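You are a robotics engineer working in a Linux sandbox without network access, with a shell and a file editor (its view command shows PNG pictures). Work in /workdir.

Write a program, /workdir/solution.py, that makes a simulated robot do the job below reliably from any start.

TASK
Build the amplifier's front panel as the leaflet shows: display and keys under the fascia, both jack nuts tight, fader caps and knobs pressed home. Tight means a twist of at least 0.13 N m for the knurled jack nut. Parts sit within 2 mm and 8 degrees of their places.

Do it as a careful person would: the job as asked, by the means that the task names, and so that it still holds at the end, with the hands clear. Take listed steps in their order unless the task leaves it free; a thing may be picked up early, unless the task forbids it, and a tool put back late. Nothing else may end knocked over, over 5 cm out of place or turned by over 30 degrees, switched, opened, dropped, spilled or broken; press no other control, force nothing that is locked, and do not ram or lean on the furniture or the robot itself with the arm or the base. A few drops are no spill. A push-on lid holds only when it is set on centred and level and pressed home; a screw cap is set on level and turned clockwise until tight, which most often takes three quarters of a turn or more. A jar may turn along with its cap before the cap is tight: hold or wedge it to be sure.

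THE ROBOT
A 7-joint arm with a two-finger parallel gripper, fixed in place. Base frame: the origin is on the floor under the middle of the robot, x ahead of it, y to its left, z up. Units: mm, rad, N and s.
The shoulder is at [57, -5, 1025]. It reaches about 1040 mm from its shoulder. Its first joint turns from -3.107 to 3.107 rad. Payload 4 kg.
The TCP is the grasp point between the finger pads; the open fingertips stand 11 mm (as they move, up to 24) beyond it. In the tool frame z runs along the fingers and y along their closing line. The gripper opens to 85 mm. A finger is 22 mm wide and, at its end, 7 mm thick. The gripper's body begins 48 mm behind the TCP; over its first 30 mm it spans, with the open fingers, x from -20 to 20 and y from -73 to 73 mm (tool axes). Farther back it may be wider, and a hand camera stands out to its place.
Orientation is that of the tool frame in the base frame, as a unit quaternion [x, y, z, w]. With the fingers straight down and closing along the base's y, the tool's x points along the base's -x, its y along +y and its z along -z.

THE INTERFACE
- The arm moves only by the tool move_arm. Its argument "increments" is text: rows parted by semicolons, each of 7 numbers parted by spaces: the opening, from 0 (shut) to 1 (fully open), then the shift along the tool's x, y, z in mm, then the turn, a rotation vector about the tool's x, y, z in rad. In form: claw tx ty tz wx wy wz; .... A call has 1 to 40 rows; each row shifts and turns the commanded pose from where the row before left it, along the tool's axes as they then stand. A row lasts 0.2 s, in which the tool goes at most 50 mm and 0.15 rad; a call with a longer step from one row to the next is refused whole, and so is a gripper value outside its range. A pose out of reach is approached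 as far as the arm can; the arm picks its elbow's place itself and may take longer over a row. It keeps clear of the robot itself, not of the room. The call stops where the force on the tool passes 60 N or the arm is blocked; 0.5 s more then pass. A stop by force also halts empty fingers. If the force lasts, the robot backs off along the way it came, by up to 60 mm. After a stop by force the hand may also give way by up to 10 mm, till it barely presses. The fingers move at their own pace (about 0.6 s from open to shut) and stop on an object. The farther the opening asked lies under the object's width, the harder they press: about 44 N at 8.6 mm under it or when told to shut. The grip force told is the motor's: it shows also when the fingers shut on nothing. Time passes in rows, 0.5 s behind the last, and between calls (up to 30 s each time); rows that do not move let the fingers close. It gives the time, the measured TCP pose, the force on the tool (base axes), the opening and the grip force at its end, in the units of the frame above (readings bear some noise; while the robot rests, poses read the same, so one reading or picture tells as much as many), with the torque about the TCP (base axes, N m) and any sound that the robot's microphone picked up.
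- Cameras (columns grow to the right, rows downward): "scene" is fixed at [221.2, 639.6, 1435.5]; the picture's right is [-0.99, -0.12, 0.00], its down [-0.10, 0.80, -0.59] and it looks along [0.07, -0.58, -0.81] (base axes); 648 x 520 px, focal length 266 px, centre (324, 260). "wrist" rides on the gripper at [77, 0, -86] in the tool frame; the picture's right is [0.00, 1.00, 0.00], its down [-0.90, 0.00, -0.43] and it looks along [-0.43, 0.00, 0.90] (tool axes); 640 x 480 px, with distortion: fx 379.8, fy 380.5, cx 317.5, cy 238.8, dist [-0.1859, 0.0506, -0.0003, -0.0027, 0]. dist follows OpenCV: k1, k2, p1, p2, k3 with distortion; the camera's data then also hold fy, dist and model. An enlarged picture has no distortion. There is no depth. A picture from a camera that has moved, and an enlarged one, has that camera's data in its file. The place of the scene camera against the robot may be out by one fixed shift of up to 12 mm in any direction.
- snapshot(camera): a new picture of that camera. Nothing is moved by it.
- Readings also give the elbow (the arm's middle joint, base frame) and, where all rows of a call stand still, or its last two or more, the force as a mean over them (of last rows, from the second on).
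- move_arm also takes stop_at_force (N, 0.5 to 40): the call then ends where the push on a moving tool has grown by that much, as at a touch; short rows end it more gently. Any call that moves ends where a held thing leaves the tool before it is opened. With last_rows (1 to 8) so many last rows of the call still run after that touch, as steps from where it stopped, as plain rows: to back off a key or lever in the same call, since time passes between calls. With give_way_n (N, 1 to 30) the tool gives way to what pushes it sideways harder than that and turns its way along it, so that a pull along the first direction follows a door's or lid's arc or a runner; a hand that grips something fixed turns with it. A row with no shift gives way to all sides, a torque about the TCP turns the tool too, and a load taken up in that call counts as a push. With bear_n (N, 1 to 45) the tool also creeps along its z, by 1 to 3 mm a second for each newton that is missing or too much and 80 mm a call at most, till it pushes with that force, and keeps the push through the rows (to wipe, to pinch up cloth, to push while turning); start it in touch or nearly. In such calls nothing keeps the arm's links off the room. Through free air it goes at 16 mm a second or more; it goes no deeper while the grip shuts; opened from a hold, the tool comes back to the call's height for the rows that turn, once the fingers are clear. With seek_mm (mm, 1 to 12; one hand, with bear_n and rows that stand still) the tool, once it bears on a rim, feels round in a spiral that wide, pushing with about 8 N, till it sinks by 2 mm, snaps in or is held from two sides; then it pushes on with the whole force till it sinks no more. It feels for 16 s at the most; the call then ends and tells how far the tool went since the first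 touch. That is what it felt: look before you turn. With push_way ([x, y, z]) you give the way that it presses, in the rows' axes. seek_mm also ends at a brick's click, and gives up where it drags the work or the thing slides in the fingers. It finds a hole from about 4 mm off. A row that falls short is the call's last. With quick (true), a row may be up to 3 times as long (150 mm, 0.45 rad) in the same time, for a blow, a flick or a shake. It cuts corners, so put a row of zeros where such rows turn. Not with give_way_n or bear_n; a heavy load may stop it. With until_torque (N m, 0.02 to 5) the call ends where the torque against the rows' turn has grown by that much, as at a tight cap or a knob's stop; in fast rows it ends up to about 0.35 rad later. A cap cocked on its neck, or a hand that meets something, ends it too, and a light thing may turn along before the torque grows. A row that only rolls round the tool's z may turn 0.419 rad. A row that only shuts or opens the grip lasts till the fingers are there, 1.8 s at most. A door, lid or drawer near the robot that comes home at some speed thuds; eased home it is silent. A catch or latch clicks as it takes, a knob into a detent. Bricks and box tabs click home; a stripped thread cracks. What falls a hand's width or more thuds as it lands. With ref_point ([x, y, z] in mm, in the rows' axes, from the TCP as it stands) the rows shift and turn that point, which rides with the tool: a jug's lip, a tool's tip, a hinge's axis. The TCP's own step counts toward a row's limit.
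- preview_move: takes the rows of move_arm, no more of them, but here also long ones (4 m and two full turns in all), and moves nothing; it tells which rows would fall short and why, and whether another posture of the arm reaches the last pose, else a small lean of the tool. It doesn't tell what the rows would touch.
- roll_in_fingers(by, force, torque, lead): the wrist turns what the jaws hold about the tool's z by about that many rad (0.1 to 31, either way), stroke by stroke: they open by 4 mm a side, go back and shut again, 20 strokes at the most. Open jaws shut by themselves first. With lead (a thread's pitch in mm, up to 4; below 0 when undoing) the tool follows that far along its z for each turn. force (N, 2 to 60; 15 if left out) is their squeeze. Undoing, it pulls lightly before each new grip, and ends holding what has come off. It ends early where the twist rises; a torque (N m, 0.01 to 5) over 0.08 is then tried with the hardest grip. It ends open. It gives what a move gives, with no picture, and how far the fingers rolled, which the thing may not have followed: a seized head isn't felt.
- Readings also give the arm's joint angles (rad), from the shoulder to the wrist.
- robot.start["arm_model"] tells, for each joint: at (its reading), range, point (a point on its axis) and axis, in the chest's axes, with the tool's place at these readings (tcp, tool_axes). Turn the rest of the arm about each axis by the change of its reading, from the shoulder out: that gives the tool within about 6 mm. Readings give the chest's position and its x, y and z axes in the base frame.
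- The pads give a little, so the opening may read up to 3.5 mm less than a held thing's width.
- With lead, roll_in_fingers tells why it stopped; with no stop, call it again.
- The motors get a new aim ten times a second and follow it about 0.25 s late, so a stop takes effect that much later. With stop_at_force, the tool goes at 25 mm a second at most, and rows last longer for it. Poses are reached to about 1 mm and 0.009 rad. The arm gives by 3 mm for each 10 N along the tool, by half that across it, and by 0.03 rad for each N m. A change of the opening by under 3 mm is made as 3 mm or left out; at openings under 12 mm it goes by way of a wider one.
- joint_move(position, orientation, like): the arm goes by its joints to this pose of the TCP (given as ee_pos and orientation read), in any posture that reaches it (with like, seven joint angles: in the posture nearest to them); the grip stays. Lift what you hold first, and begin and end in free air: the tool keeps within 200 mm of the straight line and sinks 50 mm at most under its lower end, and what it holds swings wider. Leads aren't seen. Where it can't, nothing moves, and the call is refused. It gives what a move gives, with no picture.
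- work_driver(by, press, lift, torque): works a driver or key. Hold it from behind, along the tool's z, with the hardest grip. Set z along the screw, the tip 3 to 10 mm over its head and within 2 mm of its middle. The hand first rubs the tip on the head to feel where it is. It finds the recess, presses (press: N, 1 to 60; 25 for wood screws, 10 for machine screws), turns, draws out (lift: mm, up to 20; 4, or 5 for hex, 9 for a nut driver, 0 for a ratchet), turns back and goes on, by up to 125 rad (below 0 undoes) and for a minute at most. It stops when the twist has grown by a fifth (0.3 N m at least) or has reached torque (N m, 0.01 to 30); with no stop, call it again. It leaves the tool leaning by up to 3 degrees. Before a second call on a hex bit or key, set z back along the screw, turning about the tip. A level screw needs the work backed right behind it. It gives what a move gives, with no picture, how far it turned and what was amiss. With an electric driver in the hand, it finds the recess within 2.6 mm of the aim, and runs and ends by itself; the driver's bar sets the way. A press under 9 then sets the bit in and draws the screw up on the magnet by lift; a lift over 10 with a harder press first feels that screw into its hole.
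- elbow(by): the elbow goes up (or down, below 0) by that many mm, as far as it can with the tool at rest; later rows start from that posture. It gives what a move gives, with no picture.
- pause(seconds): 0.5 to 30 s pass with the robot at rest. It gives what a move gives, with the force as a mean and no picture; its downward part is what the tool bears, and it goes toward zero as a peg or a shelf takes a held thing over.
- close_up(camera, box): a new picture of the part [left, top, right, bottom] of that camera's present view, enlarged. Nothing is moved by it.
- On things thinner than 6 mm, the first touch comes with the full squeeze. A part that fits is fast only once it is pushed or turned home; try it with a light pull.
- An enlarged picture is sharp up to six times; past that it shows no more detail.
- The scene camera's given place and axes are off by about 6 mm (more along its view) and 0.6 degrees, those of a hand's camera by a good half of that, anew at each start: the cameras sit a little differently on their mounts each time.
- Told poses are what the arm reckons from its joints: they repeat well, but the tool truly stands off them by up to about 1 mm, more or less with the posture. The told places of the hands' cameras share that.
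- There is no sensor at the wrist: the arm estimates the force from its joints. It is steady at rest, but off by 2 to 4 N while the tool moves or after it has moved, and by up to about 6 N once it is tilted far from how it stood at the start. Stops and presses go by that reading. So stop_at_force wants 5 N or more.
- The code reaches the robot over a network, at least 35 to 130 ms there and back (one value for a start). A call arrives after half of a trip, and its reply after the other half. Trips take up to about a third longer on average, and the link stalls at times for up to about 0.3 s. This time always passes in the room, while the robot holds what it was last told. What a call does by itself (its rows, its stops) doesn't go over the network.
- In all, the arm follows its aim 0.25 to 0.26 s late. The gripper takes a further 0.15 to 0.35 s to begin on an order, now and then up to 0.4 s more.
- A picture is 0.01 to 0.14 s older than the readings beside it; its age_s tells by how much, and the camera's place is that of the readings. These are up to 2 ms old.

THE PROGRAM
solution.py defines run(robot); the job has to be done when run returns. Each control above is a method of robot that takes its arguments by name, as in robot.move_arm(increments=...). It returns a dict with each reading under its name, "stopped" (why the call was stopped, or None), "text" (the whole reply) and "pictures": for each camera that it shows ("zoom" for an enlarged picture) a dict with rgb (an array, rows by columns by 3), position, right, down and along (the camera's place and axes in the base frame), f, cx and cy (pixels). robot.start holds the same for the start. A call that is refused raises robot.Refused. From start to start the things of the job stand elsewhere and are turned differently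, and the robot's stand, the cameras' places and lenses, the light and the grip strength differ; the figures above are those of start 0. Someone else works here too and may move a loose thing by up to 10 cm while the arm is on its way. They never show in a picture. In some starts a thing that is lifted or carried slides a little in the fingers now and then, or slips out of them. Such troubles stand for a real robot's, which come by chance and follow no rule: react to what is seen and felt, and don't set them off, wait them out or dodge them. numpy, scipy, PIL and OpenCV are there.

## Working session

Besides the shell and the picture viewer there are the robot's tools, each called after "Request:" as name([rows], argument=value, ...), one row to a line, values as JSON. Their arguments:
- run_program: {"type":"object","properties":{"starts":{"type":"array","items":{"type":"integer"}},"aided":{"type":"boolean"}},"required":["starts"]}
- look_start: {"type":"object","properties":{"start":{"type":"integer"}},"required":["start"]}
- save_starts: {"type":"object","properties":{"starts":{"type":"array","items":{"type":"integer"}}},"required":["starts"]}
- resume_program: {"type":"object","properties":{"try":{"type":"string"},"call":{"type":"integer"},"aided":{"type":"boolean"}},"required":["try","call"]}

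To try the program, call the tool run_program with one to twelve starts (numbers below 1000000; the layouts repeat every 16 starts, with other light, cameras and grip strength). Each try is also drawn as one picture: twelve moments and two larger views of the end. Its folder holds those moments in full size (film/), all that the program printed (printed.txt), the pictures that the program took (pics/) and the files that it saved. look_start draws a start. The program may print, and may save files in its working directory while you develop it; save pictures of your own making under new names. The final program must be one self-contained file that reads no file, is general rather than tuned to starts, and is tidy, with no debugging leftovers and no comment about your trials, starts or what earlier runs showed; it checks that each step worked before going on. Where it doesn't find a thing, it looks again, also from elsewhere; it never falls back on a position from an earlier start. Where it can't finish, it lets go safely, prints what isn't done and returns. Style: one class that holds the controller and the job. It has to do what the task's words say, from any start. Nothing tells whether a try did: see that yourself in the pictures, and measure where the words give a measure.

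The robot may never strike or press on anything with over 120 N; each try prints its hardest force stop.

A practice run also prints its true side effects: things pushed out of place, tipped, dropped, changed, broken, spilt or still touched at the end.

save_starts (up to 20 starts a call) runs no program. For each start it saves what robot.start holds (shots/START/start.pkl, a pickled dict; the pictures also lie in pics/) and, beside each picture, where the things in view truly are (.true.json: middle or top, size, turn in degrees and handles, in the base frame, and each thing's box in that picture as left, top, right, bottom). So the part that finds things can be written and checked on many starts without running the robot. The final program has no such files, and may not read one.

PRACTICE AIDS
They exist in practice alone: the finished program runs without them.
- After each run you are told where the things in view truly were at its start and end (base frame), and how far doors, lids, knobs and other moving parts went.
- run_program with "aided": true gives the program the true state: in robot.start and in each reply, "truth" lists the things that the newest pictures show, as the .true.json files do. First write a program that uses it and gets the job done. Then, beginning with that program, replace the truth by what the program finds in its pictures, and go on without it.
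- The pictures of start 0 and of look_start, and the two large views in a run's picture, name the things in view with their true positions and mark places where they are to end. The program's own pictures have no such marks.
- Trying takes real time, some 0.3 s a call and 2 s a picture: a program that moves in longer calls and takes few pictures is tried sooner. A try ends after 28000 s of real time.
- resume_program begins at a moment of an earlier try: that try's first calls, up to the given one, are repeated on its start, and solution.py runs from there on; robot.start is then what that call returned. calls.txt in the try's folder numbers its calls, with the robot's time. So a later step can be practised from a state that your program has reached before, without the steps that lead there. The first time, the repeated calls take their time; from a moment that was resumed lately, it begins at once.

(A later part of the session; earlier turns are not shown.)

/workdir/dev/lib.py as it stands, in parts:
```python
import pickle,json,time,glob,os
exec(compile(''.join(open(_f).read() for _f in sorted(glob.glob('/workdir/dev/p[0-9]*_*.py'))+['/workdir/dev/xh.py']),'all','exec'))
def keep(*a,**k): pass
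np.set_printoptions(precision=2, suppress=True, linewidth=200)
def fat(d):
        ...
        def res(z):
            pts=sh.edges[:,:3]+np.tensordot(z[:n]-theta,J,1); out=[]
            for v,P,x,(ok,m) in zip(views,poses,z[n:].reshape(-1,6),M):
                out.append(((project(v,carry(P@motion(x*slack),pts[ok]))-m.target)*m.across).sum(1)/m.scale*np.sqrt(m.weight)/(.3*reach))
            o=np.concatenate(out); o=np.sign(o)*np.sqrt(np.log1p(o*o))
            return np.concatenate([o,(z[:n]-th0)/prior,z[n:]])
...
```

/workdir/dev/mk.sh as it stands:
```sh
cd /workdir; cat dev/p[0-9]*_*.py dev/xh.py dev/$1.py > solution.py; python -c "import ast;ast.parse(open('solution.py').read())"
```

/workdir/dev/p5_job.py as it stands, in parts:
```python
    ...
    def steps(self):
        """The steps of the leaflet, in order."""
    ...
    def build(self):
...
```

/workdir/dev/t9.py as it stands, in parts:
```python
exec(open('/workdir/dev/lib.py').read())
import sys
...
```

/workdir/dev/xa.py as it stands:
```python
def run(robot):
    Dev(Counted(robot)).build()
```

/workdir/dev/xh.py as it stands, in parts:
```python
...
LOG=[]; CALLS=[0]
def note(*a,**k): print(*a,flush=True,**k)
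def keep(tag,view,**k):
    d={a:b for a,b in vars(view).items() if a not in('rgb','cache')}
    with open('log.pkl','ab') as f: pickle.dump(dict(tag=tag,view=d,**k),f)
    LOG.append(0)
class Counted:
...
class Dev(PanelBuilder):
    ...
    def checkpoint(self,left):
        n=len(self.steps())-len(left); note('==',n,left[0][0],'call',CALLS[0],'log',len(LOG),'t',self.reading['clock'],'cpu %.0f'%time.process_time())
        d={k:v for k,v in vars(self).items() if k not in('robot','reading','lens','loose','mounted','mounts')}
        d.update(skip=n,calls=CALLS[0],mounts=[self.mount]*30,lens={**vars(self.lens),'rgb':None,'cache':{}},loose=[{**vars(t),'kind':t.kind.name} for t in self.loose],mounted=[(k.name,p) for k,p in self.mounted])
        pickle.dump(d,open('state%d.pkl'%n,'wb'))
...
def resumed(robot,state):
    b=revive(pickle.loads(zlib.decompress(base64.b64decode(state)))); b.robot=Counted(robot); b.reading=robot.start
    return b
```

```bash
cd /workdir; sh dev/mk.sh xa; wc solution.py
```

```text
 1628  9796 81510 solution.py
```

Request:
run_program(starts=[21,20,25], aided=true)

```text
start 21: the program ran to its end; ended at 819 s after 488 calls; force stops 0; side effects: none; picture: runs/014_start21/film.png
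truly, at the start (base frame, mm): fascia plate middle [529.0, 132.0, 766.0], turned -51.0 degrees; display module middle [383.0, 434.0, 758.0], turned 31.0 degrees; key cap middle [448.0, 466.0, 758.0], turned -56.0 degrees; key cap middle [480.0, 428.0, 758.0], turned -51.0 degrees; key cap middle [512.0, 389.0, 758.0], turned -46.0 degrees; key cap middle [422.0, 412.0, 758.0], turned -56.0 degrees; key cap middle [453.0, 373.0, 758.0], turned -51.0 degrees; knurled jack nut middle [346.0, 370.0, 753.0], turned -51.0 degrees; knurled jack nut middle [380.0, 334.0, 753.0], turned 22.0 degrees; fader cap middle [386.0, 156.0, 756.0], turned -55.0 degrees; fader cap middle [421.0, 114.0, 756.0], turned -51.0 degrees; fader cap middle [456.0, 71.0, 756.0], turned -47.0 degrees; fader cap middle [491.0, 29.0, 756.0], turned -55.0 degrees; fader cap middle [519.0, 5.0, 756.0], turned 154.0 degrees; tone knob middle [730.0, 5.0, 758.0], turned -51.0 degrees; tone knob middle [756.0, -57.0, 758.0], turned -51.0 degrees
truly, at the end (base frame, mm): fascia plate middle [631.0, 215.0, 802.0], turned -51.0 degrees; display module middle [600.0, 286.0, 783.0], turned -51.0 degrees; key cap middle [569.0, 325.0, 787.0], turned 129.0 degrees; key cap middle [561.0, 264.0, 787.0], turned -141.0 degrees; key cap middle [578.0, 244.0, 787.0], turned -51.0 degrees; key cap middle [594.0, 224.0, 787.0], turned -141.0 degrees; key cap middle [611.0, 204.0, 787.0], turned -141.0 degrees; knurled jack nut middle [347.0, 370.0, 753.0], turned -51.0 degrees; knurled jack nut middle [540.0, 291.0, 792.0], turned -7.0 degrees; fader cap middle [386.0, 156.0, 756.0], turned -55.0 degrees; fader cap middle [421.0, 114.0, 756.0], turned -51.0 degrees; fader cap middle [456.0, 71.0, 756.0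], turned -47.0 degrees; fader cap middle [491.0, 29.0, 756.0], turned -55.0 degrees; fader cap middle [519.0, 6.0, 756.0], turned 154.0 degrees; tone knob middle [730.0, 6.0, 758.0], turned -51.0 degrees; tone knob middle [756.0, -57.0, 758.0], turned -51.0 degrees
53.0 rad w 18.0 twist -0.16 z -0.3 stopped in row 6: the torque grew by the amount asked; the commanded pose is now the measured one [1.9 2.2 1.4]
  53.2 rad w 18.0 twist -0.14 z 0.1 stopped in row 3: the torque grew by the amount asked; the commanded pose is now the measured one [0.7 1.7 2. ]
  53.4 rad w 18.0 twist -0.15 z 0.3 stopped in row 3: the torque grew by the amount asked; the commanded pose is now the measured one [1.4 2.6 0.9]
  55.6 rad w 18.0 twist 0.18 z -0.2 None [-1.4  0.6  1.1]
  55.8 rad w 18.0 twist -0.20 z 0.2 stopped in row 3: the torque grew by the amount asked; the commanded pose is now the measured one [-0.9  3.   1.5]
  57.9 rad w 18.0 twist -0.11 z -0.1 stopped in row 18: the torque grew by the amount asked; the commanded pose is now the measured one [1.8 2.1 2. ]
  59.2 rad w 18.0 twist -0.16 z -0.3 stopped in row 13: the torque grew by the amount asked; the commanded pose is now the measured one [0.  2.6 0.6]
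  59.3 rad w 18.0 twist -0.27 z -0.5 stopped in row 3: the torque grew by the amount asked; the commanded pose is now the measured one [0.6 4.4 1.2]
  61.6 rad w 18.0 twist 0.23 z 0.4 None [3.9 1.  3.2]
  61.9 rad w 18.0 twist -0.18 z -0.2 stopped in row 3: the torque grew by the amount asked; the commanded pose is now the measured one [1.  2.1 0.9]
  62.5 rad w 18.0 twist -0.12 z -0.4 stopped in row 6: the torque grew by the amount asked; the commanded pose is now the measured one [2.6 2.7 2.1]
  62.7 rad w 18.0 twist -0.18 z 0.2 stopped in row 4: the torque grew by the amount asked; the commanded pose is now the measured one [2.2 2.8 1.1]
  65.0 rad w 18.0 twist 0.20 z -0.0 None [-1.1  2.3  1. ]
  65.5 rad w 18.0 twist -0.13 z -0.0 stopped in row 6: the torque grew by the amount asked; the commanded pose is now the measured one [-1.2  3.8  1.8]
  65.8 rad w 18.0 twist -0.16 z 0.1 stopped in row 3: the torque grew by the amount asked; the commanded pose is now the measured one [2.8 2.9 1.8]
  66.4 rad w 18.0 twist -0.11 z 0.5 stopped in row 7: the torque grew by the amount asked; the commanded pose is now the measured one [1.  0.6 1.5]
  68.7 rad w 18.0 twist 0.24 z 0.2 None [-1.7  1.5  1.2]
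  70.0 rad w 18.0 twist -0.12 z 0.1 stopped in row 12: the torque grew by the amount asked; the commanded pose is now the measured one [1.1 1.9 1.4]
Stopped: the nut did not come tight. Not done: nut 1, nut 2, fader cap 1, fader cap 2, fader cap 3, fader cap 4, fader cap 5, blue tone knob, green tone knob, red tone knob, volume knob.

start 20: the program ran to its end; ended at 1093 s after 679 calls; force stops 0; side effects: none; picture: runs/014_start20/film.png
truly, at the start (base frame, mm): fascia plate middle [581.0, 187.0, 766.0], turned -47.0 degrees; display module middle [370.0, 185.0, 747.0], turned -39.0 degrees; key cap middle [480.0, 517.0, 758.0], turned -52.0 degrees; key cap middle [514.0, 480.0, 758.0], turned -47.0 degrees; key cap middle [548.0, 443.0, 758.0], turned -42.0 degrees; key cap middle [457.0, 461.0, 758.0], turned -52.0 degrees; key cap middle [492.0, 406.0, 758.0], turned 148.0 degrees; knurled jack nut middle [385.0, 414.0, 753.0], turned -47.0 degrees; knurled jack nut middle [429.0, 367.0, 753.0], turned -47.0 degrees; fader cap middle [436.0, 203.0, 756.0], turned -51.0 degrees; fader cap middle [474.0, 163.0, 756.0], turned -47.0 degrees; fader cap middle [511.0, 123.0, 756.0], turned -43.0 degrees; fader cap middle [548.0, 82.0, 756.0], turned -51.0 degrees; fader cap middle [566.0, 48.0, 756.0], turned -157.0 degrees; tone knob middle [789.0, 73.0, 758.0], turned -47.0 degrees; tone knob middle [830.0, -2.0, 758.0], turned 22.0 degrees
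truly, at the end (base frame, mm): fascia plate middle [677.0, 276.0, 802.0], turned -47.0 degrees; display module middle [643.0, 345.0, 783.0], turned -47.0 degrees; key cap middle [609.0, 382.0, 787.0], turned 133.0 degrees; key cap middle [605.0, 321.0, 787.0], turned -137.0 degrees; key cap middle [623.0, 302.0, 787.0], turned -47.0 degrees; key cap middle [640.0, 283.0, 787.0], turned -138.0 degrees; key cap middle [658.0, 264.0, 787.0], turned 43.0 degrees; knurled jack nut middle [385.0, 415.0, 753.0], turned -47.0 degrees; knurled jack nut middle [582.0, 346.0, 792.0], turned -90.0 degrees; fader cap middle [437.0, 204.0, 756.0], turned -51.0 degrees; fader cap middle [474.0, 163.0, 756.0], turned -47.0 degrees; fader cap middle [511.0, 123.0, 756.0], turned -43.0 degrees; fader cap middle [549.0, 83.0, 756.0], turned -51.0 degrees; fader cap middle [566.0, 49.0, 756.0], turned -157.0 degrees; tone knob middle [789.0, 73.0, 758.0], turned -47.0 degrees; tone knob middle [830.0, -1.0, 758.0], turned 22.0 degrees
.9 0.  0.7]
  54.9 rad w 18.0 twist -0.24 z 0.4 stopped in row 3: the torque grew by the amount asked; the commanded pose is now the measured one [ 1.1  1.7 -0.4]
  57.2 rad w 18.0 twist 0.15 z 0.1 None [ 1.7 -1.9 -0.7]
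  57.2 rad w 18.0 twist -0.18 z -0.6 stopped in row 2: the torque grew by the amount asked; the commanded pose is now the measured one [0.6 0.3 1. ]
  57.3 rad w 18.0 twist -0.04 z 0.4 stopped in row 3: the torque grew by the amount asked; the commanded pose is now the measured one [0.  0.2 0.9]
  59.6 rad w 18.0 twist 0.15 z -0.3 None [-2.  -0.5 -0.2]
  59.8 rad w 18.0 twist -0.07 z -0.0 stopped in row 3: the torque grew by the amount asked; the commanded pose is now the measured one [-0.6  0.5  1.5]
  60.6 rad w 18.0 twist -0.19 z 0.1 stopped in row 8: the torque grew by the amount asked; the commanded pose is now the measured one [-0.6  0.8  0. ]
  60.8 rad w 18.0 twist -0.11 z 0.6 stopped in row 3: the torque grew by the amount asked; the commanded pose is now the measured one [-1.1 -1.3  1.1]
  61.8 rad w 18.0 twist -0.05 z 0.2 stopped in row 10: the torque grew by the amount asked; the commanded pose is now the measured one [ 0.4 -1.1 -0.3]
  62.0 rad w 18.0 twist -0.09 z -0.2 stopped in row 3: the torque grew by the amount asked; the commanded pose is now the measured one [1.1 0.3 0.2]
  64.3 rad w 18.0 twist 0.18 z -0.2 None [0.4 0.2 0.6]
  64.4 rad w 18.0 twist -0.25 z -0.3 stopped in row 2: the torque grew by the amount asked; the commanded pose is now the measured one [ 0.5 -1.1  2.4]
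  64.5 rad w 18.0 twist -0.23 z 0.2 stopped in row 3: the torque grew by the amount asked; the commanded pose is now the measured one [ 0.2 -0.8  0.3]
  64.7 rad w 18.0 twist -0.07 z 0.4 stopped in row 3: the torque grew by the amount asked; the commanded pose is now the measured one [1.  1.1 0.3]
  67.0 rad w 18.0 twist 0.10 z -0.0 None [-1.9 -1.7  0.4]
  69.2 rad w 18.0 twist 0.13 z 0.3 None [ 0.3 -1.  -0.3]
  69.4 rad w 18.0 twist -0.13 z -0.6 stopped in row 3: the torque grew by the amount asked; the commanded pose is now the measured one [-0.8  0.7  1.1]
  69.7 rad w 18.0 twist -0.05 z -0.1 stopped in row 3: the torque grew by the amount asked; the commanded pose is now the measured one [-0.2 -0.5  0.1]
  72.0 rad w 18.0 twist 0.16 z -0.1 None [ 1.  -1.  -0.4]
Stopped: the nut did not come tight. Not done: nut 1, nut 2, fader cap 1, fader cap 2, fader cap 3, fader cap 4, fader cap 5, blue tone knob, green tone knob, red tone knob, volume knob.

start 25: the program ran to its end; ended at 343 s after 209 calls; force stops 1, the hardest at 60 N; side effects: none; picture: runs/014_start25/film.png
truly, at the start (base frame, mm): fascia plate middle [622.0, 138.0, 766.0], turned -47.0 degrees; display module middle [403.0, 172.0, 753.0], turned 29.0 degrees; key cap middle [518.0, 466.0, 758.0], turned -52.0 degrees; key cap middle [553.0, 430.0, 758.0], turned -47.0 degrees; key cap middle [606.0, 395.0, 758.0], turned 82.0 degrees; key cap middle [506.0, 419.0, 758.0], turned -163.0 degrees; key cap middle [551.0, 378.0, 758.0], turned 50.0 degrees; knurled jack nut middle [421.0, 343.0, 753.0], turned -171.0 degrees; knurled jack nut middle [468.0, 316.0, 753.0], turned -47.0 degrees; fader cap middle [480.0, 177.0, 756.0], turned 132.0 degrees; fader cap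 middle [511.0, 143.0, 756.0], turned -74.0 degrees; fader cap middle [554.0, 94.0, 756.0], turned -21.0 degrees; fader cap middle [591.0, 33.0, 756.0], turned -51.0 degrees; fader cap middle [629.0, -7.0, 756.0], turned -47.0 degrees; tone knob middle [831.0, 26.0, 758.0], turned -47.0 degrees; tone knob middle [861.0, -35.0, 758.0], turned -47.0 degrees
truly, at the end (base frame, mm): fascia plate middle [622.0, 138.0, 766.0], turned -47.0 degrees; display module middle [682.0, 296.0, 783.0], turned -47.0 degrees; key cap middle [518.0, 467.0, 758.0], turned -52.0 degrees; key cap middle [644.0, 272.0, 787.0], turned 43.0 degrees; key cap middle [606.0, 396.0, 758.0], turned 82.0 degrees; key cap middle [506.0, 419.0, 758.0], turned -163.0 degrees; key cap middle [551.0, 378.0, 758.0], turned 50.0 degrees; knurled jack nut middle [421.0, 343.0, 753.0], turned -171.0 degrees; knurled jack nut middle [468.0, 316.0, 753.0], turned -47.0 degrees; fader cap middle [480.0, 177.0, 756.0], turned 132.0 degrees; fader cap middle [511.0, 143.0, 756.0], turned -74.0 degrees; fader cap middle [554.0, 94.0, 756.0], turned -21.0 degrees; fader cap middle [591.0, 33.0, 756.0], turned -51.0 degrees; fader cap middle [629.0, -7.0, 756.0], turned -47.0 degrees; tone knob middle [831.0, 26.0, 758.0], turned -47.0 degrees; tone knob middle [861.0, -35.0, 758.0], turned -47.0 degrees
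66, 0) 0.60 0.79
    id fader cap black (3.141592653589793, 0, 0) 0.57 0.33
    id tone knob green (1.5707963267948966, 0, 0) 0.56 0.98
    id tone knob green (3.141592653589793, 0, 0) 0.51 0.99
    id volume knob silver (1.5707963267948966, 0, 0) 0.48 0.67
    id volume knob silver (3.141592653589793, 0, 0) 0.31 0.53
  plan 0.51 14 lean 0.00 0.00 roll 2.04 -1.21 tip [0. 0. 9.] to [-56.  -22.   28.8]
  take 0.49 [-0.04 -0.18  0.  ]
  ** call 198 move_arm stopped in row 6: the force on the tool changed by as much as was asked; the commanded pose now lies on the row's line, as far along as the tool got w 25.2 [609.1, 402.6, 790.8]
    id key cap green (0, 0, 0) 0.74 0.74
    id fader cap black (0, 0, 0) 0.53 0.15
    id tone knob green (0, 0, 0) 0.49 0.99
    id volume knob silver (0, 0, 0) 0.35 0.59
    id key cap green (1.66, 0, 0) 0.40 0.93
    id key cap green (3.141592653589793, 0, 0) 0.41 0.60
    id fader cap black (1.5707963267948966, 0, 0) 0.46 0.11
    id fader cap black (0, 1.5707963267948966, 0) 0.55 0.17
    id fader cap black (3.141592653589793, 0, 0) 0.63 0.38
    id tone knob green (1.5707963267948966, 0, 0) 0.63 0.99
    id tone knob green (3.141592653589793, 0, 0) 0.49 0.99
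    id volume knob silver (1.5707963267948966, 0, 0) 0.35 0.76
    id volume knob silver (3.141592653589793, 0, 0) 0.26 0.45
  plan 0.57 14 lean 0.00 0.00 roll 2.33 -1.21 tip [0. 0. 9.] to [-56.  -22.   28.8]
  take 0.26 [ 0.01  0.08 -0.  ]
    id key cap green (0, 0, 0) 0.76 0.91
    id fader cap black (0, 0, 0) 0.45 0.14
    id tone knob green (0, 0, 0) 0.53 0.99
    id volume knob silver (0, 0, 0) 0.30 0.57
    id key cap green (1.66, 0, 0) 0.49 0.97
    id key cap green (3.141592653589793, 0, 0) 0.45 0.61
    id fader cap black (1.5707963267948966, 0, 0) 0.40 0.11
    id fader cap black (0, 1.5707963267948966, 0) 0.65 0.21
    id fader cap black (3.141592653589793, 0, 0) 0.65 0.43
    id tone knob green (1.5707963267948966, 0, 0) 0.55 0.98
    id tone knob green (3.141592653589793, 0, 0) 0.46 0.99
    id volume knob silver (1.5707963267948966, 0, 0) 0.45 0.58
    id volume knob silver (3.141592653589793, 0, 0) 0.25 0.54
  plan 0.57 14 lean 0.00 0.00 roll -2.33 -1.21 tip [0. 0. 9.] to [-56.  -22.   28.8]
  take 0.38 [0.22 1.17 0.02]
Stopped: the key cap would not go on. Not done: green key, yellow key, white key, red key, fascia, nut 1, nut 2, fader cap 1, fader cap 2, fader cap 3, fader cap 4, fader cap 5, blue tone knob, green tone knob, red tone knob, volume knob.
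```

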